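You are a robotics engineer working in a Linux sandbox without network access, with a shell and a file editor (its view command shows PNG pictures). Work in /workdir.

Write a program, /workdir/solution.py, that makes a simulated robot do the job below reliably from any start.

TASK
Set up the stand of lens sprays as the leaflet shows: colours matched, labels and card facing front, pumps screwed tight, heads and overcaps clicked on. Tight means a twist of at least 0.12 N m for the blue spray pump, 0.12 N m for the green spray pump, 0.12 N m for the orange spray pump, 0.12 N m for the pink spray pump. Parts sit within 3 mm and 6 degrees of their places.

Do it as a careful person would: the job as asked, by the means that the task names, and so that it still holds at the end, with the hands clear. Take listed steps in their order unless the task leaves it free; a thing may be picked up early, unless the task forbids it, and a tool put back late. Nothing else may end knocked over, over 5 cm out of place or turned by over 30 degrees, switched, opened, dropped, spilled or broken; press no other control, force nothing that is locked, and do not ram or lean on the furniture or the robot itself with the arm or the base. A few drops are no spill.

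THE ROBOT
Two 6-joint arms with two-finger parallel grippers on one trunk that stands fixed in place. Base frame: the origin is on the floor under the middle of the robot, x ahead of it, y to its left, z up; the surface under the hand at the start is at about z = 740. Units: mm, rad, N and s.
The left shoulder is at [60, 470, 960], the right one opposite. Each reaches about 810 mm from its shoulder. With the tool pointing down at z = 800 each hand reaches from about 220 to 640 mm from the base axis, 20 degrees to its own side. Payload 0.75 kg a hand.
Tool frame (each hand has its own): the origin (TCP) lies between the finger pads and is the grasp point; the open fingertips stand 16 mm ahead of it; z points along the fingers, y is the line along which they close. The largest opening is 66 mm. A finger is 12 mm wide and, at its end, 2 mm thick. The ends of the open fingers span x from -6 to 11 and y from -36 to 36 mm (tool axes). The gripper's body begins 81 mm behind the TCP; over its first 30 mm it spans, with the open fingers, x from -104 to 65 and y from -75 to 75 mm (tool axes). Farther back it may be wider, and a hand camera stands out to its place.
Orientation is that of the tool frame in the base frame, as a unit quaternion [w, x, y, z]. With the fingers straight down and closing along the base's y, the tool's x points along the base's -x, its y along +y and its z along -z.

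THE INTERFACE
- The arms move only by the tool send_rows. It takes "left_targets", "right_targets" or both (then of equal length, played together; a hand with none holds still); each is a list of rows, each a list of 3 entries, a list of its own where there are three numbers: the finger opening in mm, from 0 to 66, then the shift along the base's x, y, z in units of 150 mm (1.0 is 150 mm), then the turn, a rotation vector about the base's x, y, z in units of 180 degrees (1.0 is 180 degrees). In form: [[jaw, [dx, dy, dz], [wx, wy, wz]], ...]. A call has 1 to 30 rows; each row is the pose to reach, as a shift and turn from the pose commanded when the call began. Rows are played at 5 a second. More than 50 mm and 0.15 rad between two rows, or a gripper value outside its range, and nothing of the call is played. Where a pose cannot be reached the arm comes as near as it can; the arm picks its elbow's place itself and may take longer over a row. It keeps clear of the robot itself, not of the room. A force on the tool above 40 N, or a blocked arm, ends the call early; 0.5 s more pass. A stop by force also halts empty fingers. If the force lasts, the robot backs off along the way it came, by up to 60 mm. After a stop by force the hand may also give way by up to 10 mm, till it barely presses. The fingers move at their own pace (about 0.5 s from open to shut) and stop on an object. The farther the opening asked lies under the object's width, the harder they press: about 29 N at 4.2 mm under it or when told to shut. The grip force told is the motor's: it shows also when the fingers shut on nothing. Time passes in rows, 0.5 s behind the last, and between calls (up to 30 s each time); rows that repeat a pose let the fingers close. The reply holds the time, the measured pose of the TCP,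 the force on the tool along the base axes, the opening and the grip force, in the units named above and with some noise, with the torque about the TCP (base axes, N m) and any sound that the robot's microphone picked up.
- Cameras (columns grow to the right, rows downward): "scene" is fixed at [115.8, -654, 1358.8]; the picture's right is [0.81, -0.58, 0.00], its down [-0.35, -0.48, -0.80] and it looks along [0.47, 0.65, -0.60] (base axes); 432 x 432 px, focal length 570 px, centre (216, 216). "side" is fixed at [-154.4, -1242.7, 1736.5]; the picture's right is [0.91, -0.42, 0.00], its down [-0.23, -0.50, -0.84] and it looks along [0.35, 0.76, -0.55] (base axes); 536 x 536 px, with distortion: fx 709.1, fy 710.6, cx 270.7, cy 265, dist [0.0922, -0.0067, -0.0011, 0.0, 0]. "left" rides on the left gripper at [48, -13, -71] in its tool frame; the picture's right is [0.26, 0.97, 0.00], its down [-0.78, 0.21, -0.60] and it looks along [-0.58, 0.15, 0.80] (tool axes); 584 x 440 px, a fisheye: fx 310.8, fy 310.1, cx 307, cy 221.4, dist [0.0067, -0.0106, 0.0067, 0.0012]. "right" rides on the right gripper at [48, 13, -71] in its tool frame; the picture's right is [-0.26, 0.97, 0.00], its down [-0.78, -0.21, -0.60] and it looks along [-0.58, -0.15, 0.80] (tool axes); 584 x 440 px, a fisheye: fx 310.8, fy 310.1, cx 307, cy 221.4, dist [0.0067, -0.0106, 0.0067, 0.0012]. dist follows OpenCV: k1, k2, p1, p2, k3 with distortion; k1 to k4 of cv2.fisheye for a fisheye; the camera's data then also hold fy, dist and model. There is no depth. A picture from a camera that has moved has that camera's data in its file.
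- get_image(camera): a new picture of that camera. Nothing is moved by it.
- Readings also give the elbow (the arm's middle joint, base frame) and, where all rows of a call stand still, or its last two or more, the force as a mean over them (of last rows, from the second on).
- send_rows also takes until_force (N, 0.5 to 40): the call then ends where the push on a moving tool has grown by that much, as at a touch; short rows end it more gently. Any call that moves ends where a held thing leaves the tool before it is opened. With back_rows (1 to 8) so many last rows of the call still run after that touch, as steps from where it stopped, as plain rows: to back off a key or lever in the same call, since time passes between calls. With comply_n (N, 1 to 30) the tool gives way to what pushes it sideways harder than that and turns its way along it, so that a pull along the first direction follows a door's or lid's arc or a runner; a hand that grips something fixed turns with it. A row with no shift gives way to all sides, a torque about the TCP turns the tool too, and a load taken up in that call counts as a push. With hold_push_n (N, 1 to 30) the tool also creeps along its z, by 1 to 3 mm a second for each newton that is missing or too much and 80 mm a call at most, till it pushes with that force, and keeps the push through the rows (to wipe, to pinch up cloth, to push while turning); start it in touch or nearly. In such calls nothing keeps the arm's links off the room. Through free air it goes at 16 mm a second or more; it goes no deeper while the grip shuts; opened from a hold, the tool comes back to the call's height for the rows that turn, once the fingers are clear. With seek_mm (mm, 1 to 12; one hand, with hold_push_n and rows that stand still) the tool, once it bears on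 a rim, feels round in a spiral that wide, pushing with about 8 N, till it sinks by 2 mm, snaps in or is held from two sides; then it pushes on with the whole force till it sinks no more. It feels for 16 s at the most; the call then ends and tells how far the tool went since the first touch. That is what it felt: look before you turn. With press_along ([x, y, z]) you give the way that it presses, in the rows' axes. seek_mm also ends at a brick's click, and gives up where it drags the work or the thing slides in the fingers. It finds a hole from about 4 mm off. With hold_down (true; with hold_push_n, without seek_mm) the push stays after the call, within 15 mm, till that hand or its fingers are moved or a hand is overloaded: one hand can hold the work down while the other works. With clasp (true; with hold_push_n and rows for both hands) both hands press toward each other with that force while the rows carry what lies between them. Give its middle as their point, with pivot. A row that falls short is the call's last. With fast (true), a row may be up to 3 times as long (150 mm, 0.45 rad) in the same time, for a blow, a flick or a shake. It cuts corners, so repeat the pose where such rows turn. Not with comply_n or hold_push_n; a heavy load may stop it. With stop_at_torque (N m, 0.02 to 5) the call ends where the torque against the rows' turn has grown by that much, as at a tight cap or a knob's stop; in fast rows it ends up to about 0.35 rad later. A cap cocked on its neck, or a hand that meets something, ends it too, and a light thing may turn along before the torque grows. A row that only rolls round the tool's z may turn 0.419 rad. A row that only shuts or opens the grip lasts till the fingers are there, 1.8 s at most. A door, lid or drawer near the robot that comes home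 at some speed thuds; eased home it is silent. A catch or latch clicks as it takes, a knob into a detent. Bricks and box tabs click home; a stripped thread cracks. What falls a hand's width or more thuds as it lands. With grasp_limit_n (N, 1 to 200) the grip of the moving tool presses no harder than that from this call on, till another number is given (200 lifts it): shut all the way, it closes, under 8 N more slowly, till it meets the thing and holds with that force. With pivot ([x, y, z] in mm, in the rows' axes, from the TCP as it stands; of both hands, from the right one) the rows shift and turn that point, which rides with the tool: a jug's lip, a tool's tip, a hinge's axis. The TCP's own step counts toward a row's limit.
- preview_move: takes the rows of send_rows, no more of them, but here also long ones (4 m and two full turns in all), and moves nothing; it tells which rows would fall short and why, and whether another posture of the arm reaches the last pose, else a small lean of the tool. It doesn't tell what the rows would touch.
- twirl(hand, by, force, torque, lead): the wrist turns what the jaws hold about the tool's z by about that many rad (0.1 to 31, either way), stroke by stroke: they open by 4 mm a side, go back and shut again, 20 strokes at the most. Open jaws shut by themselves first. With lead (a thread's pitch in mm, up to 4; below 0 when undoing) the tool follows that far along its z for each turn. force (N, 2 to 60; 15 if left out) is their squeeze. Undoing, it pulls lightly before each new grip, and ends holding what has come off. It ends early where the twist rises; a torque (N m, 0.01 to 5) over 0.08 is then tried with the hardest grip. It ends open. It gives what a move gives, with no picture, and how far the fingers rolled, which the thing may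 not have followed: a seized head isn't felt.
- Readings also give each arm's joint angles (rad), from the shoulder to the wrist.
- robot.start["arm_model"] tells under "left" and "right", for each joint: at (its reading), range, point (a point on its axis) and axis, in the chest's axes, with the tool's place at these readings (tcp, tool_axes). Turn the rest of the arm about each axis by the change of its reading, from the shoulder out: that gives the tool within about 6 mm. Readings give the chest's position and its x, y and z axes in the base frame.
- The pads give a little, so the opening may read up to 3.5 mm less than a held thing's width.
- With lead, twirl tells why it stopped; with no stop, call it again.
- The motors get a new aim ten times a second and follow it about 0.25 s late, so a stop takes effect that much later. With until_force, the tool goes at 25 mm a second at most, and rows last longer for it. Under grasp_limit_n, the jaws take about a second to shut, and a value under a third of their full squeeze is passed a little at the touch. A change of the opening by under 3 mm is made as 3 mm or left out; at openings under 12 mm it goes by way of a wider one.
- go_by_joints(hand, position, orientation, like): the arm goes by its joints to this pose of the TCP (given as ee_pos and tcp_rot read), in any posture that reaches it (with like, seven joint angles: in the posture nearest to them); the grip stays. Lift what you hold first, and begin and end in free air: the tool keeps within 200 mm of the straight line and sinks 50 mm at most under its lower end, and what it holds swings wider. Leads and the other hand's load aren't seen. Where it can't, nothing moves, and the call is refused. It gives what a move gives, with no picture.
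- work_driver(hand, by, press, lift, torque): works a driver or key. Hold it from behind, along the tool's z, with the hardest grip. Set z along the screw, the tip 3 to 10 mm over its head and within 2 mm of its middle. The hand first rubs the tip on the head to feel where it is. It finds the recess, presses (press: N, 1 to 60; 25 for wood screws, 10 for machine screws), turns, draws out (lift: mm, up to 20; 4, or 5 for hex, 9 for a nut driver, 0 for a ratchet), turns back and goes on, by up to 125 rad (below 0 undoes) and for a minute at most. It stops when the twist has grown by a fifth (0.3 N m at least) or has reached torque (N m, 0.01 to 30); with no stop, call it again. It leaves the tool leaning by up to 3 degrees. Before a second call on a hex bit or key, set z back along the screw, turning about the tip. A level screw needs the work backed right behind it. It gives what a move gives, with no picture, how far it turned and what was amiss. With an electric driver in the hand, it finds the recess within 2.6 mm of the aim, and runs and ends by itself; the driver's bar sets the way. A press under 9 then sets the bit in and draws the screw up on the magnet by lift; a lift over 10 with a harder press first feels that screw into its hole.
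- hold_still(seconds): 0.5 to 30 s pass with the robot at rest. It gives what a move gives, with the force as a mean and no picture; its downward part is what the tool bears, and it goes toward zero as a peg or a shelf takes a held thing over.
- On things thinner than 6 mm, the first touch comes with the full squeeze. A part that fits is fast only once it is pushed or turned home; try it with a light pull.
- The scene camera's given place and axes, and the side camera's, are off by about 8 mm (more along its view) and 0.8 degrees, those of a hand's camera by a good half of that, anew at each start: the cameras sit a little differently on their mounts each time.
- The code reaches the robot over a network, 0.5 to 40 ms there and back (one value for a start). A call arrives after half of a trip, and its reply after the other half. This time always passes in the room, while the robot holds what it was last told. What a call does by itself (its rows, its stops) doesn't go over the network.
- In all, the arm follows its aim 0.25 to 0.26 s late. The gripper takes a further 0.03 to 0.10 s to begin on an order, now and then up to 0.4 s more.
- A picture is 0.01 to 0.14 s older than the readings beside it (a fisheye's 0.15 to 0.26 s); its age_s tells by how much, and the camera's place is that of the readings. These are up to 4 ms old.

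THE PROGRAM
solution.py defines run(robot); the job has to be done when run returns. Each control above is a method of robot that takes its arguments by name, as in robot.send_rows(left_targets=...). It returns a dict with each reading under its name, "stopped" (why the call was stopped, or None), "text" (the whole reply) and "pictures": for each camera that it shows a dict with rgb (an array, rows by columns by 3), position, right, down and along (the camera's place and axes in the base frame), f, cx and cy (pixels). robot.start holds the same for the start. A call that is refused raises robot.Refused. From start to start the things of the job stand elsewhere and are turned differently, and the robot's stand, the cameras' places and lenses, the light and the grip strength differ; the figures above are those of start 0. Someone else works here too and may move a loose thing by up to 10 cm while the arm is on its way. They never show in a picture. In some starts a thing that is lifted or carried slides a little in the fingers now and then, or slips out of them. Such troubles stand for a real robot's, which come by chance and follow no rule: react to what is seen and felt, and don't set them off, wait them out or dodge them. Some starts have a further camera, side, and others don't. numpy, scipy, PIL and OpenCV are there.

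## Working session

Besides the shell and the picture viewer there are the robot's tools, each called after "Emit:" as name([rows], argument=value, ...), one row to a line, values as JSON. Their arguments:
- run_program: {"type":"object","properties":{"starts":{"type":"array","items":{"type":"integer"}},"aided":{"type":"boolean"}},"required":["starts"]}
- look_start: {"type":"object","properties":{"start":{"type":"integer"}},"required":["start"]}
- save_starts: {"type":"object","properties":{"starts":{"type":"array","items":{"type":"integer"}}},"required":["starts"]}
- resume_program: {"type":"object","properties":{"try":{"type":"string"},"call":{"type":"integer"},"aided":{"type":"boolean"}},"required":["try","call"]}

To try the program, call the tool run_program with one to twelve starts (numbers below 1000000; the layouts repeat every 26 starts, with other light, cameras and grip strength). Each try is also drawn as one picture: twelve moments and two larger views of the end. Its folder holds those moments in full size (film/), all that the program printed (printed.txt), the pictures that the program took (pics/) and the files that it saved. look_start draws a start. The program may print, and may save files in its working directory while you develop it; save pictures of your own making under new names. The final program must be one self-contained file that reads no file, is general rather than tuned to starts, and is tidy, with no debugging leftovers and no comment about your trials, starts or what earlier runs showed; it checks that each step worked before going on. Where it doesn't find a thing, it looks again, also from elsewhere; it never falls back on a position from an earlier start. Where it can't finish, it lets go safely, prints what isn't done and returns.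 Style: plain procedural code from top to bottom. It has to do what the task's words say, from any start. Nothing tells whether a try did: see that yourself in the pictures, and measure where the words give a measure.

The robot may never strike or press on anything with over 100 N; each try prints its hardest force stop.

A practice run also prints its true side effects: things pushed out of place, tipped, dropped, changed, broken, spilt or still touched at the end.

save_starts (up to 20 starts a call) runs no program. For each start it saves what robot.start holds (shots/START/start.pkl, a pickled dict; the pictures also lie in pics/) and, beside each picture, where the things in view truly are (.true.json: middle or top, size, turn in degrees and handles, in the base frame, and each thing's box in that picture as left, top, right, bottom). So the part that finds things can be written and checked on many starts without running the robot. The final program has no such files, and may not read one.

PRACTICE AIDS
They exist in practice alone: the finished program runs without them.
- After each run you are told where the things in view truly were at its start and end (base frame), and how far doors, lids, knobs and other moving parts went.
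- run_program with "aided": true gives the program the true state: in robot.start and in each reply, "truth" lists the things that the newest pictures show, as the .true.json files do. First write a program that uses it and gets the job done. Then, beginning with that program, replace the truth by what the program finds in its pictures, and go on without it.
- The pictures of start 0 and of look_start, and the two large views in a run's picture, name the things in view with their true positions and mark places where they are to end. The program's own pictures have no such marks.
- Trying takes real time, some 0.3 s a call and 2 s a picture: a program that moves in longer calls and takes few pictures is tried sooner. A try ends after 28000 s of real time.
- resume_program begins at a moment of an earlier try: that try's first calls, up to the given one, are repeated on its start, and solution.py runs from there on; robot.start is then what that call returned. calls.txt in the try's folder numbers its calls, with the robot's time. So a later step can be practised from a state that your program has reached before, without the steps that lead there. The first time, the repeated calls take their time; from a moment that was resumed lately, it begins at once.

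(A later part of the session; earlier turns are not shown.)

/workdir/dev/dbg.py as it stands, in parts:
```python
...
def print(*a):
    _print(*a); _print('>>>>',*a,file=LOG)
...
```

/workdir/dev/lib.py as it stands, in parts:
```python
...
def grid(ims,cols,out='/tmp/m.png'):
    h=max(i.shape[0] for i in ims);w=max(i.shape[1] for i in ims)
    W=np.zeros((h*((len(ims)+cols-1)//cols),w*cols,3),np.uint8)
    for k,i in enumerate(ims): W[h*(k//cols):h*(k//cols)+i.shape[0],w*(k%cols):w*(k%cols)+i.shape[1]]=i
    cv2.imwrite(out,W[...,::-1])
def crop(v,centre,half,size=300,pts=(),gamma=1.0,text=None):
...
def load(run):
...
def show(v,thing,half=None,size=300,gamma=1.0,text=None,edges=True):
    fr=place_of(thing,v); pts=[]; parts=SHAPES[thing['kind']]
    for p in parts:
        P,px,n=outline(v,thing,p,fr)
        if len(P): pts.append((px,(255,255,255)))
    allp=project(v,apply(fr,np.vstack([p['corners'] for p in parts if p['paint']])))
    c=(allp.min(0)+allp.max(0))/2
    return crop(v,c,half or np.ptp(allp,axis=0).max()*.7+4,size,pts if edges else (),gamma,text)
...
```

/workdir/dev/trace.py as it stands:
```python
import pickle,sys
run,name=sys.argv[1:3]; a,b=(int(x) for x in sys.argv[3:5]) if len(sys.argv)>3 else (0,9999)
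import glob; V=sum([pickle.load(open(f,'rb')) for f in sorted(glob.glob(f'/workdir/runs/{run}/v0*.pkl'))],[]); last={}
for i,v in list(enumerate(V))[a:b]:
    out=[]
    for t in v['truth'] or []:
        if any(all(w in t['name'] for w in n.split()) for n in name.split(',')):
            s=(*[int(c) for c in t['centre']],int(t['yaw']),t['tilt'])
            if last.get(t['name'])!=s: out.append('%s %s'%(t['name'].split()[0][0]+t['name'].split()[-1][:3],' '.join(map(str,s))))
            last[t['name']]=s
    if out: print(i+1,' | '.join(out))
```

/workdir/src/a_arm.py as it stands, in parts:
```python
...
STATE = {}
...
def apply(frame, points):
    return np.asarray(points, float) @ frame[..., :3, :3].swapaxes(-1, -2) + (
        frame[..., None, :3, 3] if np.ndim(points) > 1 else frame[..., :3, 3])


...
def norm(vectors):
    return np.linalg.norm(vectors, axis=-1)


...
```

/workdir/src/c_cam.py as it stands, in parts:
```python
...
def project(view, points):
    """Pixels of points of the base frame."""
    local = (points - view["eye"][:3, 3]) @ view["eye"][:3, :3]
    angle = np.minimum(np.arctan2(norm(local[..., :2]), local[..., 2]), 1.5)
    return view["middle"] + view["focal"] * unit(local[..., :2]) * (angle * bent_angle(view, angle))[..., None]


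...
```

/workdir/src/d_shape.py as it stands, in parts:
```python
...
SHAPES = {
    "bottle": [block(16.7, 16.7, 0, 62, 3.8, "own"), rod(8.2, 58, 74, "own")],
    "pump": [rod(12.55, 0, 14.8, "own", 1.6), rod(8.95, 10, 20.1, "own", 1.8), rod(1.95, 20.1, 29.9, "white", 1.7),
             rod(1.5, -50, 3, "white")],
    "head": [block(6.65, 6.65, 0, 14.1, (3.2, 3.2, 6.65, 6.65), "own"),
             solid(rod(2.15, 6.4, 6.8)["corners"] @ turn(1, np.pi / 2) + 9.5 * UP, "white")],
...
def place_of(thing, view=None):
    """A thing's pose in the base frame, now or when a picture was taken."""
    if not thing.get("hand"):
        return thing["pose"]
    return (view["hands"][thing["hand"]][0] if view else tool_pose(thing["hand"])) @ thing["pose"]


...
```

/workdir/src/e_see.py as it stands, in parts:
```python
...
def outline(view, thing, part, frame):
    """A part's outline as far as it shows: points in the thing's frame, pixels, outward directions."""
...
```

```bash
cd /workdir && head -24 runs/023_start3/log.txt | cut -c1-200; awk '/MARK bottle_orange/,/MARK pump_blue/' runs/023_start3/log.txt | grep "inspect\|PLAN"; grep "orange bottle" runs/023_start6/log.txt | grep -v "fit\|MISS\|DOWN"
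```

```text
  24 inspect orange pump [ 589.15 -101.93  817.38] [1. 0. 0.] 1.0 None [array([0.91, 0.38, 0.79, 0.44, 0.41]), array([0.9 , 0.37, 0.8 , 0.44, 0.47])]
  24 rest fit orange pump 0.56 [0.14 1.74 1.56] -0.0
  25 inspect pink bottle [640.57 159.45 774.88] [0.21 0.98 0.  ] 1.0 [-0.98  0.21 -0.  ] ((0.0), (0.0))
  26 inspect pink bottle [641.42 159.83 773.82] [0.21 0.98 0.  ] 1.0 [-0.98  0.21  0.  ] ((0.0), (0.0))
  26 rest fit pink bottle 0.64 [-0.09  0.03 -0.12] 0.01
  26 MARK bottle_blue 61
  27 inspect blue bottle [288.5   89.82 768.47] [-0. -0.  1.] -0.0 [-0.96 -0.29 -0.  ] ((0.0), (0.0))
  28 inspect blue bottle [359.74 197.67 781.18] [-0.97 -0.26 -0.  ] 1.0 None ((2.496764439656731), (0.0))
  28 rest fit blue bottle 0.52 [0.67 2.08 0.49] 0.47
  28 PLAN blue bottle ([('left', (33.5), [([-164.0, 60.0], '', 0.0), ([0.0, 60.0], '', 0.0)])], (0))
  29 rest fit blue bottle 0.39 [-0.16 -0.9   0.53] 0.33
  30 rest fit blue bottle 0.52 [ 0.83  0.75 -0.25] -0.37
  31 rest fit blue bottle 0.51 [-0.72 -0.   -0.56] 0.23
  31     desc (1.1)2.0/2.2 (0.4)1.9/3.7 [-1.51 -0.03] -1.8 
  31 width 33.1 19.4
  31    lift [-1.49  0.02  1.81] [ 0.2   0.35 -0.04]
  31    lift [-1.59 -0.36  8.59] [ 0.01  0.16 -0.05]
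  31    lift [-3.78  0.67 12.99] [0.34 0.69 0.07]
  31    lift [-0.58  0.29 18.78] [ 0.3  -0.06 -0.01]
  31    lift [-1.38  0.11 25.06] [ 0.08 -0.05 -0.23]
  31    lift [ 0.92 -0.67 30.26] [ 0.01  0.14 -0.19]
  31    lift [ 2.1  -0.95 38.42] [-0.33 -0.52  0.03]
  32 held fit blue bottle [0.58] [ 0.85  0.12 -1.46] [-0.24 -0.15  0.45]
  33 held fit blue bottle [0.4  0.33] [-0.32  0.03 -0.  ] [-0.41 -0.35 -0.23]
  58 inspect orange bottle [289.75   0.3  781.19] [0.99 0.1  0.  ] 1.0 [-0.99 -0.1  -0.  ] ((0.0), (0.0))
  59 inspect orange bottle [289.75   0.61 780.3 ] [ 0.1  -0.99 -0.  ] 1.0 [-0.99 -0.1  -0.  ] ((0.1562786457069499), (0.0))
  59 PLAN orange bottle ([('right', (33.5), [([96.0, 60.0], '', 0.0), ([-0.0, 60.0], '', 0.0)])], (0))
  66 inspect orange bottle [327.97  -5.91 783.11] [1.   0.04 0.  ] 1.0 None ((1.2322254505840406), (0.0))
  67 inspect orange bottle [329.65  -7.71 780.22] [ 1. -0.  0.] 1.0 None ((1.132461196865079), (0.0))
  67 PLAN orange bottle ([('right', (33.5), [([2.0, 60.0], '', 0.0), ([-0.0, 60.0], '', 0.0)])], (0))
  81 PLAN card ([('left', (3), [([-84.0, 40.0], '', 2.7), ([-90.0, 40.0], '', 0.2)])], (4))
  84 PLAN card ([('right', (3), [([89.0, 60.0], '', 3.1), ([90.0, 60.0], '', 2.0)])], (0))
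  88 inspect pink bottle [641.13 161.17 774.07] [ 0.98 -0.2   0.  ] 1.0 [-0.2  -0.98 -0.  ] ((0.5265165958304372), (0.005552872702695289))
  89 inspect pink bottle [640.77 161.1  773.71] [ 0.98 -0.21  0.  ] 1.0 None ((1.597659814887926), (4.837741047568979e-05))
  89 PLAN pink bottle ([('left', (33.5), [([-12.0, 55.0], '', 0.1), ([0.0, 55.0], '', 0.0)])], (0))
  95 PLAN card ([('left', (3), [([-90.0, 40.0], '', 3.2), ([-90.0, 45.0], '', 2.4)])], (0))
 112 PLAN pink bottle ([('right', (33.5), [([-1.0, 60.0], '', 0.0), ([-0.0, 60.0], '', 0.0)])], (0))
  51 inspect orange bottle [613.04 221.79 787.13] [ 0.86 -0.51 -0.  ] 1.0 None ((1.362674644318264), (0.0))
  52 inspect orange bottle [612.7  221.93 787.59] [ 0.86 -0.51  0.  ] 1.0 None ((1.3650176461307657), (0.0))
  52 PLAN orange bottle ([('left', (33.5), [([-30.0, 60.0], '', 0.0), ([0.0, 60.0], '', 0.0)]), ('right', (33.5), [([0.0, 55.0], '', 0.0), ([-2.0, 55.0], '', 0.5)])], (0))
  58 PLAN orange bottle ([('right', (33.5), [([-2.0, 55.0], '', 0.0), ([-2.0, 55.0], '', 0.5)])], (0))
  78 RESULT orange bottle [ 0.2   0.5  -0.75] 0.71
```

```bash
cd /workdir && cat > /tmp/a.py <<'E'
exec(open('/workdir/dev/lib.py').read())
ims=[]
for run,lst in (('023_start3',[(28,'blue'),(66,'orange'),(67,'orange'),(88,'pink'),(89,'pink'),(72,'orange'),(34,'blue'),(117,'pink')]),('023_start6',[(51,'orange'),(52,'orange'),(60,'orange'),(66,'orange')])):
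    V,_=load(run)
    for i,c in lst:
        v=V[i-1]; STATE['things']=v['things']; t=V[i]['things']['bottle',c] if not V[i]['things']['bottle',c].get('hand') else v['things']['bottle',c]
        ims.append(show(v,t,edges=False,text=f'{run[-1]} {i}'))
grid(ims,4)
E
python3 /tmp/a.py
```

```text
(no output)
```

View /tmp/m.png

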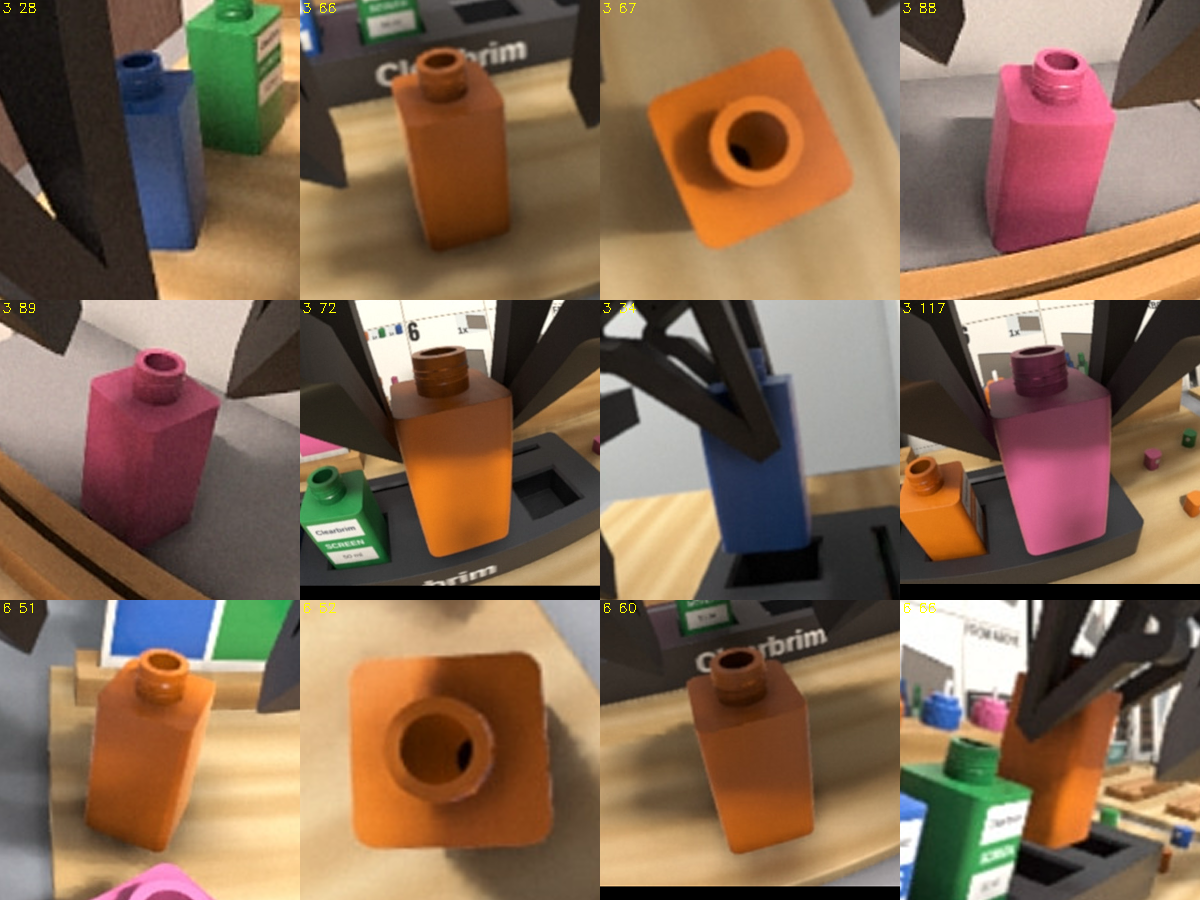

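```bash
cd /workdir && cat > dev/lg.sh <<'E'
#!/bin/bash
# lg.sh RUN fromview toview [grep -v pattern]
awk -v a=$2 -v b=$3 '{ if ($1+0>0) n=$1+0; if (n>=a && n<=b) print }' /workdir/runs/$1/log.txt | grep -v "${4:-rest fit stand\|  lift }" | cut -c1-${W:-190}
E
chmod +x dev/lg.sh; grep -n "TROUBLE" runs/023_start1/log.txt | head -2; grep "MARK held_green_cap" runs/023_start1/log.txt; for s in 1 2 3 4 5 6 7 8 11 14 20; do echo "== $s"; grep "SNAPPED\|RESULT.*\(head\|cap\)" runs/023_start$s/log.txt | awk '{$1=$1; printf "%s | ", $0} /RESULT/{print ""}'; done | cut -c1-150 | grep -v head
```

```text
1392: 407 TROUBLE click_on 2136
1411: 413 TROUBLE click_on 2156
 375 MARK held_green_cap 2033
 410 MARK held_green_cap 2150
 413 MARK held_green_cap 2156
 419 MARK held_green_cap 2169
 437 MARK held_green_cap 2206
 443 MARK held_green_cap 2219
== 1
369 SNAPPED 1 [0.1, 0.6, 22.5] | 371 RESULT blue cap [-4.81 -1.48 -4.71] -0.04 | 
== 2
526 SNAPPED 0 [-0.9, 2.5, 10.5] | 528 RESULT green cap [-0.94 0.78 3.36] -1.74 | 
== 3
429 SNAPPED 1 [1.5, 0.7, 16.9] | 431 RESULT blue cap [ 0.36 0.16 -0.7 ] 1.74 | 
449 SNAPPED 1 [-4.3, -6.7, 17.9] | 451 RESULT green cap [1.6 0.9 0.27] -2.24 | 
465 SNAPPED 1 [-2.7, -1.0, 16.9] | 467 RESULT pink cap [-0.28 0.39 0.21] 1.38 | 
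== 4
368 SNAPPED 1 [-1.0, 0.4, 19.5] | 370 RESULT blue cap [ 1.14 1.29 -1.57] -5.44 | 
414 SNAPPED 0 [-7.6, 9.6, 15.0] | 416 RESULT green cap [ 2.32 -1.65 5.38] -0.33 | 
517 SNAPPED 1 [3.0, 2.5, 18.3] | 519 RESULT orange cap [ 1.11 0.76 -0.62] -0.52 | 
539 SNAPPED 1 [-7.6, -8.1, 19.1] | 541 RESULT pink cap [ 1.17 0.77 -0.23] 6.28 | 
== 5
331 SNAPPED 1 [2.8, 4.8, 15.2] | 333 RESULT blue cap [-0.22 -0.26 0.17] -0.14 | 
359 SNAPPED 1 [4.5, 6.1, 20.3] | 361 RESULT green cap [-0.14 -0.04 -0.77] 0.85 | 
392 SNAPPED 1 [-1.3, -0.7, 12.9] | 394 RESULT orange cap [1.6 0.7 0.89] -0.76 | 
448 SNAPPED 1 [-4.1, -5.9, 24.0] | 450 RESULT pink cap [ 0.43 1.29 -0.9 ] 0.15 | 
== 6
481 SNAPPED 1 [1.1, -0.7, 23.8] | 483 RESULT blue cap [-0.08 -2.3 -0.03] 0.8 | 
543 SNAPPED 1 [-4.3, -4.4, 13.5] | 545 RESULT green cap [-1.44 -2.22 5.31] -0.57 | 
587 SNAPPED 1 [0.9, -0.4, 22.1] | 589 RESULT orange cap [2.35 2.02 1.37] 0.23 | 
605 SNAPPED 1 [1.5, 1.9, 27.2] | 607 RESULT pink cap [-0.77 -0.43 -2.26] -0.98 | 
== 7
345 SNAPPED 1 [4.5, 6.6, 15.8] | 347 RESULT blue cap [0.47 0.73 1.04] -3.93 | 
433 SNAPPED 0 [-6.3, -7.7, 8.8] | 435 RESULT orange cap [-0.25 -0.25 5.11] 1.63 | 
== 8
336 SNAPPED 1 [2.8, 1.0, 27.7] | 338 RESULT blue cap [0.22 0.21 1.02] 0.25 | 
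354 SNAPPED 1 [-1.6, -4.0, 31.2] | 356 RESULT green cap [ 0.14 0.46 -0.94] -0.76 | 
372 SNAPPED 1 [-6.2, -6.6, 24.1] | 374 RESULT orange cap [ 1.64 1.5 -0.49] 0.24 | 
390 SNAPPED 1 [-1.8, -1.1, 27.3] | 392 RESULT pink cap [-1.67 0.81 -2.82] -0.62 | 
== 11
396 SNAPPED 1 [-5.0, 3.7, 19.9] | 398 RESULT blue cap [-0.14 0.25 0.68] 0.71 | 
412 SNAPPED 1 [-3.3, 1.4, 21.3] | 414 RESULT green cap [ 1.33 -1.12 -0.09] -0.63 | 
430 SNAPPED 1 [0.4, 0.1, 30.4] | 432 RESULT orange cap [ 0.59 0.66 -1.39] 2.42 | 
== 14
400 SNAPPED 1 [-5.0, -4.6, 18.5] | 402 RESULT blue cap [0.77 0.15 0.46] 1.86 | 
416 SNAPPED 1 [-7.4, -5.8, 21.1] | 418 RESULT green cap [-0.6 -0.28 0.93] -3.89 | 
456 SNAPPED 0 [-6.2, -3.7, 8.7] | 458 RESULT orange cap [-1.85 -1.24 4.64] 0.17 | 
550 SNAPPED 0 [-0.7, -4.1, 16.3] | 552 RESULT pink cap [-1.48 3.28 2.61] -0.26 | 
== 20
```

```bash
cd /workdir && dev/lg.sh 023_start7 400 436 "rest fit stand\|  lift \|rest fit" | head -70; python3 dev/trace.py 023_start7 "orange bottle,orange overcap" 395 437
```

```text
 400 held fit orange cap [0.5  0.43] [-0.69 -0.05  0.17] [-0.   -2.56 -0.16]
 401   side 0.36 [-3.14 -0.96  0.44] angle 78.82 depth 0.31 rest -0.36
 401   DOWN orange cap [0.85 0.39 1.46] [-4.4, -5.4, 18.4]
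 402 held fit orange cap [0.52 0.42] [-0.25 -0.07  0.41] [ 0.07 -1.28 -0.27]
 403   side 0.36 [-0.52 -0.15  0.11] angle 79.56 depth -0.22 rest -0.09
 403 PRESSED orange cap [0.3  0.3  1.66]
 403    press [ 0.1  -0.1  -0.32] [-3.87, -5.19, 23.0]
 404 held fit orange cap [0.54 0.45] [ 0.07 -0.1   0.01] [-0.04 -0.74 -0.07]
 405   side 0.36 [-0.18  0.   -0.01] angle 80.0 depth -0.39 rest 0.04
 405 PRESSED orange cap [0.95 0.52 1.75]
 405    press [ 0.   -0.11 -0.  ] [-3.57, -4.91, 25.03]
 405    press [-0.12 -0.07 -0.  ] [-1.42, -0.46, 27.79]
 405    press [-0.11 -0.09 -0.  ] [-3.85, -4.99, 30.03]
 405    press [-0.02 -0.07 -0.  ] [-3.85, -5.18, 31.6]
 405    press [ 0.08 -0.07 -0.  ] [-2.62, -3.37, 33.21]
 405    press [ 0.09 -0.19 -0.1 ] [-2.82, -4.39, 35.44]
 406 held fit orange cap [0.53 0.43] [-0.45 -0.07  0.46] [-0.    0.1  -0.12]
 407   side 0.38 [-0.51  0.03 -0.11] angle 79.96 depth -0.85 rest 0.18
 407 PRESSED orange cap [0.08 0.28 1.44]
 407     desc  [-1.71 -0.28] 4.0 
 408 held fit orange cap [0.48 0.41] [ 0.6   0.15 -0.77] [-0.17  1.66  0.17]
 409   side 0.13 [0.48 0.07 0.07] angle 80.39 depth -0.85 rest -0.14
 409   MISS orange cap [1.03 2.82] 3.06 [0.97 1.05 0.16]
 409     desc (1.0)4.0/-1.1 (0.3)4.0/-0.1 [0.18 0.01] 4.3 STOP
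 410 held fit orange cap [0.5  0.42] [ 0.58  0.24 -0.29] [ 0.    0.51 -0.1 ]
 411   side 0.16 [ 0.81  0.29 -0.36] angle 79.88 depth -0.85 rest 0.27
 411   DOWN orange cap [-1.24 -0.04  5.1 ] [-3.7, -6.0, 3.2]
 411    press [ 0.2  -0.87 -3.02] [-1.48, -2.85, 3.55]
 411    press [ 0.59 -1.3  -3.44] [0.34, 0.51, 7.1]
 411    press [ 0.62 -1.28 -3.52] [-1.82, -4.23, 11.86]
 411    press [ 1.05 -1.47 -3.43] [-2.29, -4.32, 14.81]
 412 held fit orange cap [0.47 0.38] [ 0.03  0.12 -0.18] [-0.07  0.11  0.01]
 413   side 0.17 [ 1.13  0.31 -0.22] angle 79.75 depth -0.85 rest 0.08
 413 PRESSED orange cap [-0.71 -0.36  1.74]
 413    press [ 0.21  0.11 -0.11] [-0.3, 0.35, 18.48]
 413    press [ 0.21  0.03 -0.11] [2.37, 3.02, 20.47]
 413    press [ 0.32 -0.1  -0.21] [1.47, 3.0, 24.24]
 414 held fit orange cap [0.48 0.4 ] [ 0.61 -0.   -0.64] [-0.15  1.31  0.17]
 415   side 0.17 [1.23 0.25 0.13] angle 79.92 depth -0.85 rest -0.28
 415 PRESSED orange cap [-0.91 -0.09  1.71]
 415    press [ 0.12  0.   -0.09] [2.85, 4.74, 28.77]
 415    press [ 0.22  0.05 -0.11] [3.52, 6.83, 31.09]
 415    press [ 0.24 -0.09 -0.21] [0.64, 0.26, 34.1]
 416 held fit orange cap [0.48 0.4 ] [ 0.14  0.05 -0.26] [-0.07  0.47  0.06]
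 417   side 0.16 [1.32 0.23 0.28] angle 80.11 depth -0.85 rest -0.43
 417 PRESSED orange cap [-1.67 -0.38  1.39]
 417     desc  [ 2.7  -0.13] 10.8 
 418 held fit orange cap [0.47 0.39] [-0.89 -0.29  1.46] [ 0.31 -1.29 -0.58]
 419   side 0.15 [ 0.79  0.98 -4.26] angle 79.69 depth -0.85 rest 4.2
 419   MISS orange cap [3.44 2.24] 9.71 [ 0.78 -2.23 -0.49]
 419     desc (2.3)4.0/0.7 (2.0)4.0/1.5 (1.9)4.0/1.2 [ 1.35 -1.22] 6.3 STOP
 420 held fit orange cap [0.58] [-0.85 -0.3   0.58] [ 0.15 -1.22 -0.33]
 421   side 0.15 [ 4.17  1.47 -1.11] angle 79.64 depth -0.85 rest 1.03
 421   DOWN orange cap [ 2.83 -1.07  8.42] [1.2, -0.3, 2.4]
 421    press [-0.41 -0.38 -2.33] [-0.66, -1.14, 6.04]
 421    press [-0.2  -0.17 -2.34] [0.41, 1.86, 9.82]
 421    press [ 0.03  0.05 -2.32] [0.56, 0.67, 13.93]
 421    press [-0.09 -0.41 -2.96] [3.06, 5.0, 16.82]
 422 held fit orange cap [0.52 0.43] [-0.12  0.04  0.21] [ 0.13  0.86 -0.26]
 423   side 0.22 [3.47 0.95 0.22] angle 79.73 depth -0.85 rest -0.24
 423 PRESSED orange cap [ 2.93 -1.08  5.08]
 423    press [ 0.   -0.14 -0.1 ] [1.16, 1.9, 19.81]
 423    press [-0.24 -0.72 -1.03] [-0.63, -3.05, 25.41]
 424 held fit orange cap [0.4  0.33] [-0.3  -0.18 -0.25] [-0.28  1.05  0.37]
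 425   side 0.23 [3.31 0.97 0.14] angle 79.58 depth -0.85 rest -0.14
 425 PRESSED orange cap [ 2.94 -1.28  4.25]
 425    press [ 0.09 -0.18 -0.1 ] [0.76, -0.55, 27.25]
 425    press [ 0.13 -0.19 -0.09] [0.2, -0.72, 27.8]
 425    press [-0.75 -0.18 -2.43] [2.15, 1.83, 27.87]
 425    press [-0.75 -0.25 -2.43] [2.04, 1.09, 30.38]
396 obot 514 -11 796 -90 0 | oove 510 -11 874 -166 1
397 oove 509 -11 874 -166 1
398 obot 514 -11 796 -90 1 | oove 511 -10 871 -165 1
399 obot 514 -10 796 -90 0
400 obot 514 -10 796 -90 1 | oove 514 -9 851 -166 3
401 obot 515 -10 796 -90 0
404 oove 514 -9 851 -165 3
406 obot 515 -9 796 -90 0
408 obot 513 -10 796 -90 2 | oove 512 -10 854 -166 2
410 obot 514 -10 796 -90 0 | oove 513 -10 855 -166 2
411 oove 513 -10 855 -166 3
412 obot 514 -11 796 -90 0 | oove 514 -11 851 -166 2
416 oove 514 -10 851 -166 2
418 obot 515 -11 796 -90 1 | oove 518 -10 861 -167 2
419 oove 517 -10 861 -167 2
420 obot 515 -11 796 -90 0 | oove 517 -11 858 -167 2
421 oove 517 -11 858 -167 3
422 oove 517 -11 855 -167 0
424 oove 517 -12 854 -168 3
426 obot 514 -11 796 -90 0 | oove 516 -12 854 -167 1
428 obot 514 -11 796 -89 0 | oove 514 -9 861 -166 2
430 obot 514 -10 796 -89 0 | oove 514 -8 862 -166 2
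432 obot 514 -10 796 -90 1 | oove 515 -8 855 -166 2
434 obot 514 -10 796 -89 0 | oove 514 -11 851 -156 0
```

```bash
cd /workdir && cat src/g_grasp.py; grep "PLAN orange cap" runs/023_start7/log.txt; grep "PLAN.*cap" runs/023_start14/log.txt runs/023_start4/log.txt runs/023_start2/log.txt | cut -c1-220; cat runs/023_start*/log.txt | grep SAID | awk '{$1=""; print}' | cut -c1-60 | sort | uniq -c | sort -rn | head
```

```text
# ---------------------------------------------------------------- choosing grasps
# A grasp is the tool's pose in the frame of the thing. Where no single grasp serves at both
# ends of a move, the thing is set down on the way and taken anew.

# height on the thing, depth between the fingers, width, step between headings, cost
HOLDS = {"bottle": [(50, 4, 33.5, 90, 0), (48, 18, 33.5, 90, 3), (14, 18, 33.5, 90, 5), (70.5, 10.5, 16.5, 15, 5)],
         "pump": [(9.5, 10, 25, 15, 0)],
         "head": [(10, 10.5, 13.8, 15, 0)],
         "cap": [(14, 9, 22, 15, 0)]}
LIFT = {"bottle": 38, "pump": 72, "head": 22, "cap": 26, "card": 35}


def grasps_for(kind):
    """Grasps with their widths and costs."""
    found = []
    if kind == "card":
        spots = [(y, 158, np.arange(30, 151, 10)) for y in (0, -60, 60)] + [
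            (102, 158, np.arange(0, 61, 10)), (-102, 158, np.arange(120, 181, 10))]
        for y, z, pitches in spots:
            for pitch in pitches * DEG:
                for rot in aimed(-90 * DEG, pitch, np.array([0, np.pi])):
                    found.append((pose((0, y, z) - rot @ (PAD + (0, 0, 2)), rot), 3, abs(y) / 15))
    for height, depth, width, step, cost in HOLDS.get(kind, ()):
        for heading in np.arange(0, 360, step) * DEG:
            for rot in aimed(heading, np.arange(-175, 181, 5 if step == 90 or heading % (np.pi / 2) < 0.01 else 10) * DEG):
                if width > 30 or kind != "bottle" or rot[2, 2] < 0:
                    blind = kind == "head" and rot[0, 0] > -0.55
                    found.append((pose(height * UP - rot @ (PAD + (0, 0, depth)), rot), width, cost + 4 * blind))
    return [np.array(column) for column in zip(*found)]


def backed_off(tools, share=1.0):
    """Where the open hand waits before it closes in on a grasp."""
    return moved(tools, share * (14 * UP - 30 * tools[..., :3, 2]))


def posture_cost(hand, tools, kind):
    """How awkward tool poses are for taking or setting down; infinite where they can't be had."""
    steep, flipped = np.arcsin(np.clip(-tools[..., 2, 2], -1, 1)) / DEG, tools[..., 2, 0] > 0.3
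    fair = (np.abs(tools[..., 2, 1]) < 0.12) & (steep > (-5 if kind == "card" else 28))
    room = np.min([joint_room(hand, t) for t in (tools[fair], moved(tools[fair], LIFT[kind] * UP), backed_off(tools[fair]))], 0)
    cost = np.full(fair.shape, np.inf)
    straight = np.maximum(1 - (solve_joints(hand, tools[fair])[:, 2] - JOINT_LOW[2]) / 0.7, 0)
    cost[fair] = np.where(room > 0, 3 * np.maximum(1 - room / 0.3, 0) ** 2 + 4 * straight ** 2 + 10 * straight ** 6, np.inf)
    return cost + ((steep - 58) / (40 if kind == "card" else 18)) ** 2 + 3 * flipped


def crowding_cost(hand, tools, widths, thing, at_rest):
    """The cost of coming near to other things on the way in and out of grasps."""
    cost = np.zeros(len(tools))
    for width in np.unique(widths):
        own = tools[widths == width]
        ways = np.concatenate([own, backed_off(own, 0.4), backed_off(own)])
        gap = clearance(hand, ways, min(width + (26 if at_rest is None else 12), 66), () if at_rest else (thing,), False,
                        not (at_rest and thing.get("hand")))
        gap = np.minimum(gap.reshape(3, -1).min(0), clearance(hand, moved(own, LIFT[thing["kind"]] * UP), width, (thing,), False, True))
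        gap -= 4 * (thing["kind"] == "card")
        cost[widths == width] = np.where(gap > -2, 2 * np.maximum(1 - gap / 4, 0) + 30 * np.maximum(0.5 - gap, 0), np.inf)
    return cost


def resting(kind, place, rot):
    """The pose of a thing that rests, turned so, with its middle over a place."""
    parts = SHAPES[kind]
    low = min((part["corners"] @ rot.T)[:, 2].min() for part in parts)
    return pose(np.asarray(place) - (rot @ parts[0]["middle"]) * (1, 1, 0) - low * UP, rot)


def free_spots(thing, count=6):
    """Places on the mat with room around them."""
    grid = np.array([(x, y, 0) for x in np.arange(-160, 70, 15) for y in np.arange(-250, 251, 15)], float)
    spots = apply(STATE["things"]["mat", None]["pose"], grid)
    room = gaps(spots + 12 * UP, 0, (thing, STATE["things"]["mat", None]), 90.0)
    merit, chosen = room - 0.12 * np.abs(spots[:, 1]) - 0.1 * np.abs(spots[:, 0] - 400), []
    merit[room < (45 if thing["kind"] == "bottle" else 28)] = -np.inf
    while len(chosen) < count and merit.max() > -np.inf:
        chosen.append(spots[merit.argmax()])
        merit[norm(spots - chosen[-1]) < 75] = -np.inf
    return chosen


def is_upright(thing):
    return place_of(thing)[2, 2] > 0.9


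def turned(frame, step):
    """A pose turned about its own z in all steps of so many degrees."""
    return list(frame @ pose(rot=turn(2, np.arange(0, 360, step) * DEG)))


def way_stations(thing):
    """Poses in which a thing may be set down on the mat on its way."""
    kind, stations = thing["kind"], []
    rots = [] if kind == "pump" else [np.eye(3)]
    if kind == "pump" or not is_upright(thing):
        rots += list(turn(1, np.pi / 2) @ turn(2, np.arange(4) * np.pi / 2))
    for spot in free_spots(thing):
        stations += [resting(kind, spot, turn(2, yaw) @ rot) for rot in rots for yaw in np.arange(0, 360, 30) * DEG]
    return stations


def plan_move(thing, goals, stations=(), hands=HANDS):
    """The first leg of the best way to a goal: hand, grasp, width, both end poses, and whether it ends there."""
    kind, frame = thing["kind"], place_of(thing)
    middle = apply(frame, SHAPES[kind][0]["middle"])
    askew = np.array({"bottle": [0, -7, 7, -14, 14, -21, 21, -28, 28, -35, 35], "card": [0, 4, 8, 11, 14, 17, 20]}.get(kind, [0]))
    askew = askew[:1] if thing.get("hand") else askew
    starts = [pose(middle) @ pose(rot=turn(2, angle * DEG)) @ pose(-middle) @ frame for angle in askew]
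    grasps, widths, extra = grasps_for(kind)
    poses = np.array(starts + list(goals) + list(stations))
    tools = poses[:, None] @ grasps
    if kind == "card":
        tools[:len(starts), :, :3, 3] = tools[0, :, :3, 3]
    cost = np.hstack([posture_cost(hand, tools, kind) + extra / 2 + (0 if hand in hands and not load_of(hand) else np.inf) for hand in HANDS])
    first, last = len(starts), len(starts) + len(goals)
    cost[:first] += (np.abs(askew) / 1.6)[:, None]
    checked = np.zeros(len(poses), bool)
    while True:
        onward = np.where((np.arange(len(poses)) >= first) & (np.arange(len(poses)) < last), 0, np.inf)
        for _ in range(4):
            by_grasp = (cost + onward[:, None]).min(0)
            onward[last:] = (cost[last:] + by_grasp).min(1) + 7
        if not np.isfinite((cost[:first] + by_grasp).min()):
            return None
        rows, columns = [(cost[:first] + by_grasp).min(1).argmin()], []
        while not first <= rows[-1] < last:
            columns.append((cost[rows[-1]] + by_grasp).argmin())
            rows.append((cost[:, columns[-1]] + onward).argmin())
        if checked[rows].all():
            break
        for row in np.array(rows)[~checked[rows]]:
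            checked[row] = True
            for hand, part in zip(HANDS, np.split(cost[row], 2)):
                fair = np.isfinite(part)
                part[fair] += crowding_cost(hand, tools[row, fair], widths[fair], thing, None if 0 < row < first else row == 0)
    number, k = divmod(columns[0], len(grasps))
    STATE["dbg"] = [(HANDS[c // len(grasps)], widths[c % len(grasps)], [(np.round(np.array([np.arctan2(t[1, 2], t[0, 2]), np.arcsin(-t[2, 2])]) / DEG).tolist(), "F" * int(t[2, 0] > .3), round(float(cost[r, c]), 1)) for r in rows[i:i + 2] for t in [tools[r, c % len(grasps)]]]) for i, c in enumerate(columns)], askew[rows[0]]
    return {"hand": HANDS[number], "grasp": grasps[k], "width": widths[k], "take": inverse(frame) @ tools[rows[0], k],
            "goal": poses[rows[1]], "last": rows[1] < last, "askew": rows[0] > 0}
 347 PLAN orange cap ([('right', (22), [([10.0, 55.0], 'F', 7.0), ([89.0, 35.0], '', 1.6)])], (0))
runs/023_start14/log.txt: 379 PLAN blue cap ([('right', (22), [([90.0, 40.0], '', 1.9), ([45.0, 40.0], '', 4.4)])], (0))
runs/023_start14/log.txt: 402 PLAN green cap ([('right', (22), [([90.0, 50.0], '', 0.7), ([47.0, 50.0], '', 0.6)])], (0))
runs/023_start14/log.txt: 418 PLAN orange cap ([('right', (22), [([-30.0, 55.0], '', 0.2), ([46.0, 55.0], '', 0.0)])], (0))
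runs/023_start14/log.txt: 482 PLAN pink cap ([('right', (22), [([-132.0, 90.0], '', 4.8), ([-90.0, 90.0], '', 3.2)]), ('right', (22), [([90.0, 45.0], 'F', 4.2), ([76.0, 45.0], '', 0.5)])], (0))
runs/023_start14/log.txt: 488 PLAN pink cap ([('right', (22), [([-90.0, 85.0], '', 3.9), ([-90.0, 85.0], '', 2.5)]), ('right', (22), [([90.0, 45.0], 'F', 4.2), ([76.0, 45.0], '', 0.5)])], (0))
runs/023_start14/log.txt: 494 PLAN pink cap ([('right', (22), [([90.0, 35.0], '', 5.3), ([61.0, 55.0], 'F', 3.0)])], (0))
runs/023_start4/log.txt: 314 PLAN blue cap ([('left', (22), [([-60.0, 55.0], '', 0.5), ([42.0, 55.0], '', 0.0)])], (0))
runs/023_start4/log.txt: 342 PLAN blue cap ([('left', (22), [([0.0, 60.0], '', 1.2), ([-93.0, 60.0], '', 0.0)])], (0))
runs/023_start4/log.txt: 370 PLAN green cap ([('left', (22), [([-45.0, 55.0], '', 0.1), ([-107.0, 55.0], '', 0.0)])], (0))
runs/023_start4/log.txt: 467 PLAN orange cap ([('right', (22), [([-153.0, 85.0], '', 3.9), ([-60.0, 85.0], '', 2.5)]), ('right', (22), [([120.0, 45.0], 'F', 4.2), ([87.0, 45.0], '', 0.5)])], (0))
runs/023_start4/log.txt: 473 PLAN orange cap ([('right', (22), [([119.0, 35.0], '', 8.7), ([72.0, 55.0], 'F', 3.0)])], (0))
runs/023_start4/log.txt: 519 PLAN pink cap ([('right', (22), [([165.0, 55.0], '', 0.0), ([87.0, 55.0], '', 0.0)])], (0))
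runs/023_start4/log.txt: 542 PLAN green cap ([('left', (22), [([-93.0, 60.0], '', 0.0), ([-78.0, 60.0], '', 0.0)])], (0))
runs/023_start2/log.txt: 405 PLAN blue cap ([('right', (22), [([120.0, 45.0], '', 0.7), ([56.0, 45.0], '', 1.8)])], (0))
runs/023_start2/log.txt: 502 PLAN green cap ([('left', (22), [([-63.0, 45.0], '', 4.4), ([-5.0, 45.0], 'F', 3.5)])], (0))
     67  SAID heard: snap
      3  SAID heard: pop
      2  SAID stopped in row 4 (right hand): the force on the tool p
      1  SAID stopped in row 3 (right hand): the force on the tool p
      1  SAID heard: thud
```

```bash
cd /workdir && cat > dev/pics.py <<'E'
# pics.py kind colour half  RUN:i,j,k RUN:...   [-e]
exec(open('/workdir/dev/lib.py').read())
a=[x for x in sys.argv[1:] if not x.startswith('-')]; ims=[]
for spec in a:
    run,kind,col,half,lst=spec.split(':'); V,_=load(run)
    for i in map(int,lst.split(',')):
        v=V[i-1]; STATE['things']=v['things']; t=v['things'][kind,col or None]
        c=apply(place_of(t,v),SHAPES[kind][0]['middle']); s=v['focal'][0]/norm(c-v['eye'][:3,3]); pts=[]
        if '-e' in sys.argv:
            for o in v['things'].values():
                if o['colour']==(col or None):
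                    for p in SHAPES[o['kind']]: pts.append((outline(v,o,p,place_of(o,v))[1],(255,255,255) if o is t else (0,255,255)))
        ims.append(crop(v,project(v,c),float(half)*s,300,pts,.75,f'{run.split("t")[-1]} {i}'))
grid(ims,4)
E
python3 dev/pics.py 023_start7:cap:orange:35:404,405,412,413 023_start14:cap:orange:35:436,437,440,441  023_start4:cap:green:35:392,393,396,397
```

```text
(no output)
```

View /tmp/m.png

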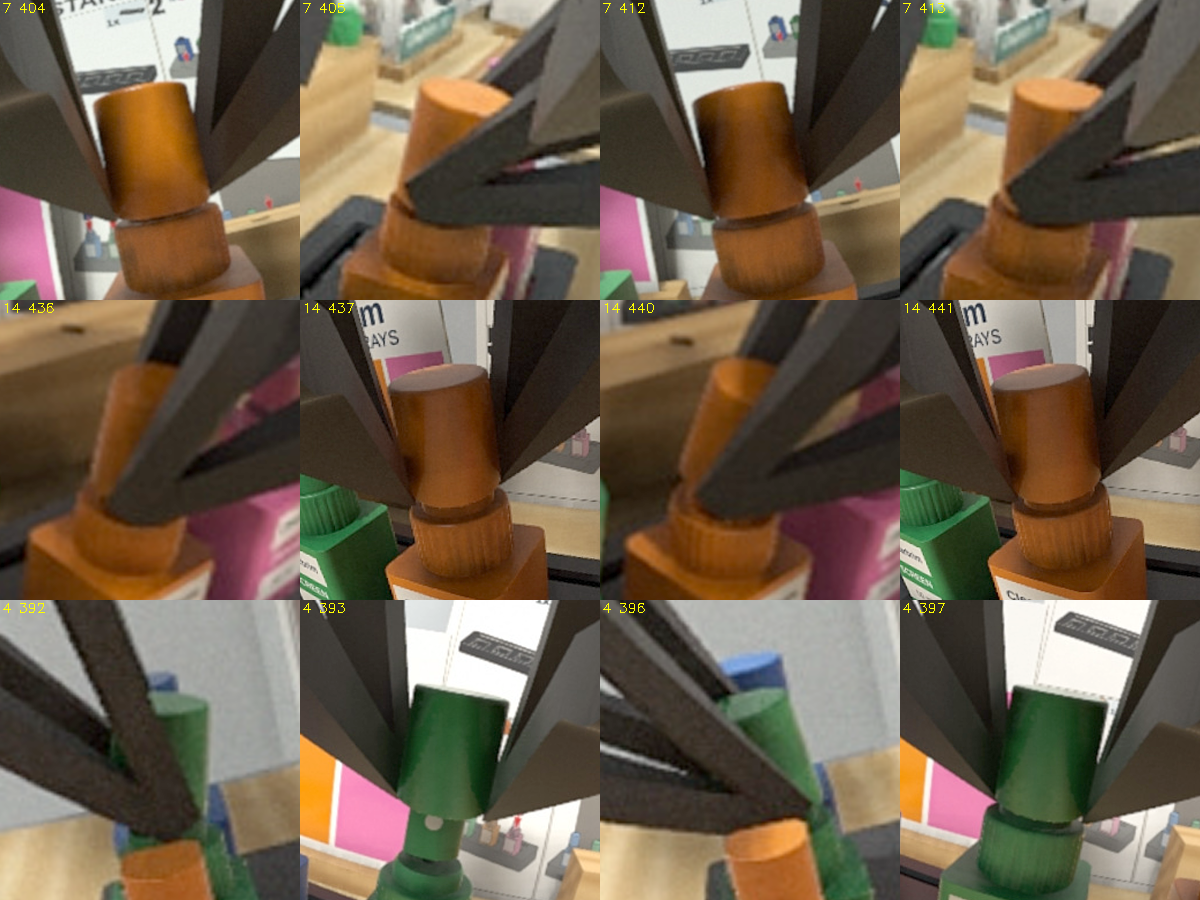

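```bash
cd /workdir && grep -n "heard: pop\|heard: thud\|SAID stopped" runs/023_start*/log.txt | cut -c1-90; W=230 dev/lg.sh 023_start1 375 407 "rest fit\|  lift " | grep -v "side\|press " | head -60;  python3 dev/trace.py 023_start1 "green bottle,green overcap" 375 410
```

```text
runs/023_start1/log.txt:1390: 407   SAID stopped in row 3 (right hand): the force on the t
runs/023_start11/log.txt:1424: 430   SAID heard: pop
runs/023_start2/log.txt:1321: 457   SAID stopped in row 4 (right hand): the force on the t
runs/023_start4/log.txt:1998: 590   SAID heard: thud
runs/023_start5/log.txt:1303: 377   SAID stopped in row 4 (right hand): the force on the t
runs/023_start8/log.txt:1163: 336   SAID heard: pop
runs/023_start8/log.txt:1245: 354   SAID heard: pop
 375 held fit green cap [0.66] [-0.24 -0.12 -1.11] [ 0.04 -0.51 -0.06]
 375 MARK held_green_cap 2033
 376 held fit green cap [0.44 0.36] [-0.05  0.22  0.28] [-0.36 -0.07  0.13]
 377 WATCHED True
 378 held fit green cap [0.42 0.34] [ 0.1  -0.01 -0.37] [-0.1   0.42 -0.09]
 379     desc (4.4)4.0/1.8 (1.2)4.0/-1.2 (2.9)4.0/9.1 (3.1)0.0/0.2 (2.1)0.0/-1.5 (0.3)1.0/-0.5 (0.9)0.0/0.5 (0.5)0.0/0.6 [-0.13  0.19] 26.1 
 380 held fit green cap [0.43 0.35] [-0.08 -0.08 -0.29] [-0.09 -0.37 -0.08]
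 381   MISS green cap [0.55 0.06] 25.88 [-0.49  0.34 -0.07]
 381     desc (0.5)1.7/0.9 (1.0)0.0/1.7 (0.8)0.0/-0.6 (0.9)0.0/0.6 (1.6)0.0/-0.3 (0.5)0.0/1.0 (0.6)0.0/-0.3 (0.4)4.0/0.2 (2.2)0.0/1.7 (1.3)4.0/2.5 (1.6)4.0/3.2 (2.3)4.0/3.6 (2.5)4.0/3.5 (2.4)4.0/3.3 (2.6)4.0/-0.1 (3.0)4.0/0.3 [3.3
 382 held fit green cap [0.29 0.2 ] [-0.11  0.23  0.15] [ 0.15 -0.33 -0.2 ]
 383   DOWN green cap [3.12 0.59 4.43] [-2.8, -4.5, 11.4]
 384 held fit green cap [0.28 0.23] [ 0.04  0.29 -0.26] [-0.1   0.31  0.01]
 385 PRESSED green cap [3.45 1.09 4.42]
 386 held fit green cap [0.27 0.27] [ 0.36 -0.03 -0.49] [-0.06  0.48  0.02]
 387 PRESSED green cap [2.77 1.05 4.28]
 388 held fit green cap [0.29 0.42] [ 1.67  0.26 -1.88] [-0.54 18.42  0.5 ]
 389 PRESSED green cap [-1.05 -0.02 -2.48]
 389     desc  [-2.11  0.85] -0.9 
 390 held fit green cap [0.45 0.35] [-1.44 -0.37 -0.8 ] [ 0.22 -1.63 -0.29]
 391   MISS green cap [1.32 2.82] 4.12 [ 1.84 -1.79  0.49]
 391     desc (0.7)4.0/0.2 (1.1)4.0/0.7 (1.2)4.0/0.0 [-1.31  0.18] 3.3 STOP
 392 held fit green cap [0.47 0.39] [-0.68 -0.08 -0.24] [ 0.06  1.05 -0.07]
 393   DOWN green cap [-1.08 -0.32  3.23] [-2.6, -3.8, 5.4]
 394 held fit green cap [0.46 0.35] [ 0.29 -0.26  0.17] [ 0.13  0.85 -0.2 ]
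 395 PRESSED green cap [-1.05 -0.02  3.2 ]
 396 held fit green cap [0.5  0.37] [-0.15  0.2  -0.19] [-0.08  0.9   0.1 ]
 397 PRESSED green cap [-0.75 -0.53  2.57]
 398 held fit green cap [0.47 0.38] [-0.06  0.05  0.1 ] [-0.3   0.36  0.39]
 399 PRESSED green cap [-0.82 -0.38  2.62]
 399     desc  [0.48 0.15] 4.4 
 400 held fit green cap [0.42 0.35] [-0.23  0.17 -0.52] [-0.33  0.19  0.48]
 401   MISS green cap [1.33 2.98] 5.84 [ 1.24 -0.46  0.32]
 401     desc (0.5)4.0/-1.7 (1.3)4.0/1.3 (1.7)4.0/0.3 [-1.34  0.01] 5.9 STOP
 402 held fit green cap [0.48 0.39] [ 0.08 -0.33  0.09] [ 0.08  0.74 -0.17]
 403   DOWN green cap [-1.35 -0.02  6.1 ] [0.0, 0.1, 2.5]
 404 held fit green cap [0.42 0.34] [0.2  0.04 0.09] [ 0.04  1.14 -0.11]
 405 PRESSED green cap [-0.6  -0.16  2.62]
 406 held fit green cap [0.49 0.38] [ 0.46  0.06 -0.23] [ 0.12  0.46 -0.24]
 407 PRESSED green cap [-0.69 -0.15  2.63]
 407   SAID stopped in row 3 (right hand): the force on the tool passed its limit at 48 N (the readings are from after the stop); the commanded pose is now the measured one
>>>> green cap: the right arm was stopped: stopped in row 3 (right hand): the force on the tool passed its limit at 48 N (the readings are from after the stop); the commanded pose is now the measured one
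 407 TROUBLE click_on 2136
376 gbot 466 5 796 -90 0 | gove 438 -13 891 -165 1
377 gove 462 3 885 -165 2
380 gove 466 5 876 -166 1
382 gove 468 6 855 -166 1
386 gove 468 6 854 -167 4
387 gbot 466 4 796 -90 0 | gove 466 4 850 -169 1
389 gbot 465 4 796 -90 0 | gove 465 4 850 -169 1
390 gbot 466 6 797 -90 3 | gove 464 5 851 -171 3
392 gove 464 6 851 -171 3
394 gbot 466 6 796 -90 2 | gove 465 6 850 -171 2
395 gbot 466 6 796 -90 1
396 gbot 467 6 796 -90 1 | gove 466 6 850 -172 1
397 gbot 467 6 796 -90 0 | gove 466 5 850 -172 1
398 gbot 466 5 796 -90 0 | gove 466 5 850 -172 0
400 gbot 466 6 798 -90 1 | gove 465 6 852 -173 1
401 gbot 466 6 799 -90 1 | gove 465 6 853 -173 2
402 gbot 466 6 798 -91 2 | gove 465 6 852 -173 2
404 gbot 466 5 796 -91 1 | gove 465 5 850 -174 1
406 gove 465 5 850 -173 1
407 gbot 466 5 796 -90 1
408 gbot 466 5 827 -90 1 | gove 465 6 881 -174 1
```

```bash
cd /workdir && cat > /tmp/a.py <<'E'
import pickle,glob,collections
C=collections.Counter()
for r in sorted(glob.glob('runs/023_*')):
    T=pickle.load(open(r+'/texts.pkl','rb'))
    for i,(n,t) in enumerate(T):
        for l in t.split('\n'):
            if 'heard' in l: C[n,l]+=1
            if 'heard' in l and (r.endswith('start1') and i>2000 or 'pop' in l): print(r,i,n,l)
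print(C)
E
python3 /tmp/a.py; dev/lg.sh 023_start1 383 388 "fit\|  lift "; dev/lg.sh 023_start8 333 337 "fit\|  lift ";  dev/lg.sh 023_start8 353 355 "fit\|  lift "; dev/lg.sh 023_start1 407 407 "fit\|  lift "
```

```text
runs/023_start1 2006 send_rows heard: snap
runs/023_start11 2243 send_rows heard: pop
runs/023_start8 1820 send_rows heard: pop
runs/023_start8 1890 send_rows heard: pop
Counter({('send_rows', 'heard: snap'): 67, ('send_rows', 'heard: pop'): 3, ('send_rows', 'heard: thud'): 1})
 383   side 0.25 [ 0.05 -0.26  0.02] angle 69.29 depth 0.44 rest -0.12
 383   DOWN green cap [3.12 0.59 4.43] [-2.8, -4.5, 11.4]
 383    press [ 0.14  0.4  -0.07] [-4.45, -6.28, 12.38]
 385   side 0.27 [ 0.16 -0.58 -0.06] angle 69.04 depth 0.44 rest -0.21
 385 PRESSED green cap [3.45 1.09 4.42]
 385    press [-0.07  0.06 -0.1 ] [-0.56, -1.35, 16.03]
 385    press [ 0.04  0.34 -0.2 ] [-0.16, 0.3, 18.72]
 385    press [-0.06  0.11 -1.1 ] [4.89, 7.02, 23.28]
 387   side 0.21 [-3.62 -1.   -1.87] angle 69.21 depth 0.44 rest 3.26
 387 PRESSED green cap [2.77 1.05 4.28]
 387    press [-2.29 -1.72 -7.05] [-0.17, -0.93, 21.73]
 387    press [-2.63 -2.04 -7.15] [0.43, -0.63, 23.71]
 387    press [-2.83 -1.99 -7.23] [1.24, 0.9, 27.53]
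 387    press [-2.78 -1.86 -7.33] [2.73, 4.34, 33.29]
 334   side 0.29 [-0.4   0.01 -0.61] angle 107.4 depth -1.56 rest 0.73
 334 PRESSED blue cap [1.59 0.53 5.2 ]
 334    press [-0.05 -0.01 -0.18] [4.51, 4.44, 19.44]
 334    press [-0.34 -0.3  -0.2 ] [5.15, 4.86, 23.0]
 336   side 0.27 [-0.27  0.95  0.1 ] angle 107.93 depth -1.56 rest 0.13
 336 PRESSED blue cap [1.52 0.71 4.93]
 336    press [-0.9  -0.44 -0.22] [-3.68, -4.93, 26.67]
 336   SAID heard: snap
 336    press [-1.92 -2.11 -8.04] [1.79, 0.23, 28.87]
 336 SNAPPED 1 [2.8, 1.0, 27.7]
 336   SAID heard: pop
 354   side 0.24 [-0.04  0.06 -1.72] angle 67.46 depth -0.73 rest 0.49
 354 PRESSED green cap [1.16 1.17 5.31]
 354    press [-0.1  -0.11 -0.1 ] [0.65, 1.27, 25.69]
 354    press [-0.18 -0.65 -0.83] [-0.34, -1.69, 27.77]
 354    press [-0.27 -0.77 -1.13] [0.61, 0.3, 29.37]
 354    press [-0.26 -0.99 -1.06] [1.79, 2.73, 32.06]
 354   SAID heard: snap
 354    press [ -1.87  -3.61 -10.05] [0.12, -1.87, 32.0]
 354 SNAPPED 1 [-1.6, -4.0, 31.2]
 354   SAID heard: pop
 407   side 0.36 [-0.61  0.25 -1.63] angle 82.11 depth -1.52 rest 1.67
 407 PRESSED green cap [-0.69 -0.15  2.63]
 407    press [ 0.19 -0.2  -0.18] [2.26, 1.19, 28.01]
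 407    press [ 0.23 -0.16 -0.22] [3.36, 3.31, 26.74]
 407    press [ 0.04 -0.28 -0.35] [3.19, -0.23, 31.04]
 407    press [ 0.   -0.31 -0.39] [3.73, 0.46, 32.01]
 407    press [-0.18 -0.35 -0.44] [4.16, 3.76, 31.4]
 407    press [-0.1  -0.39 -0.54] [4.1, 3.87, 33.13]
 407   SAID stopped in row 3 (right hand): the force on the tool passed its limit at 48 N (the readings are from after the stop); the commanded pose is now the measured one
>>>> green cap: the right arm was stopped: stopped in row 3 (right hand): the force on the tool passed its limit at 48 N (the readings are from after the stop); the commanded pose is now the
 407 TROUBLE click_on 2136
```

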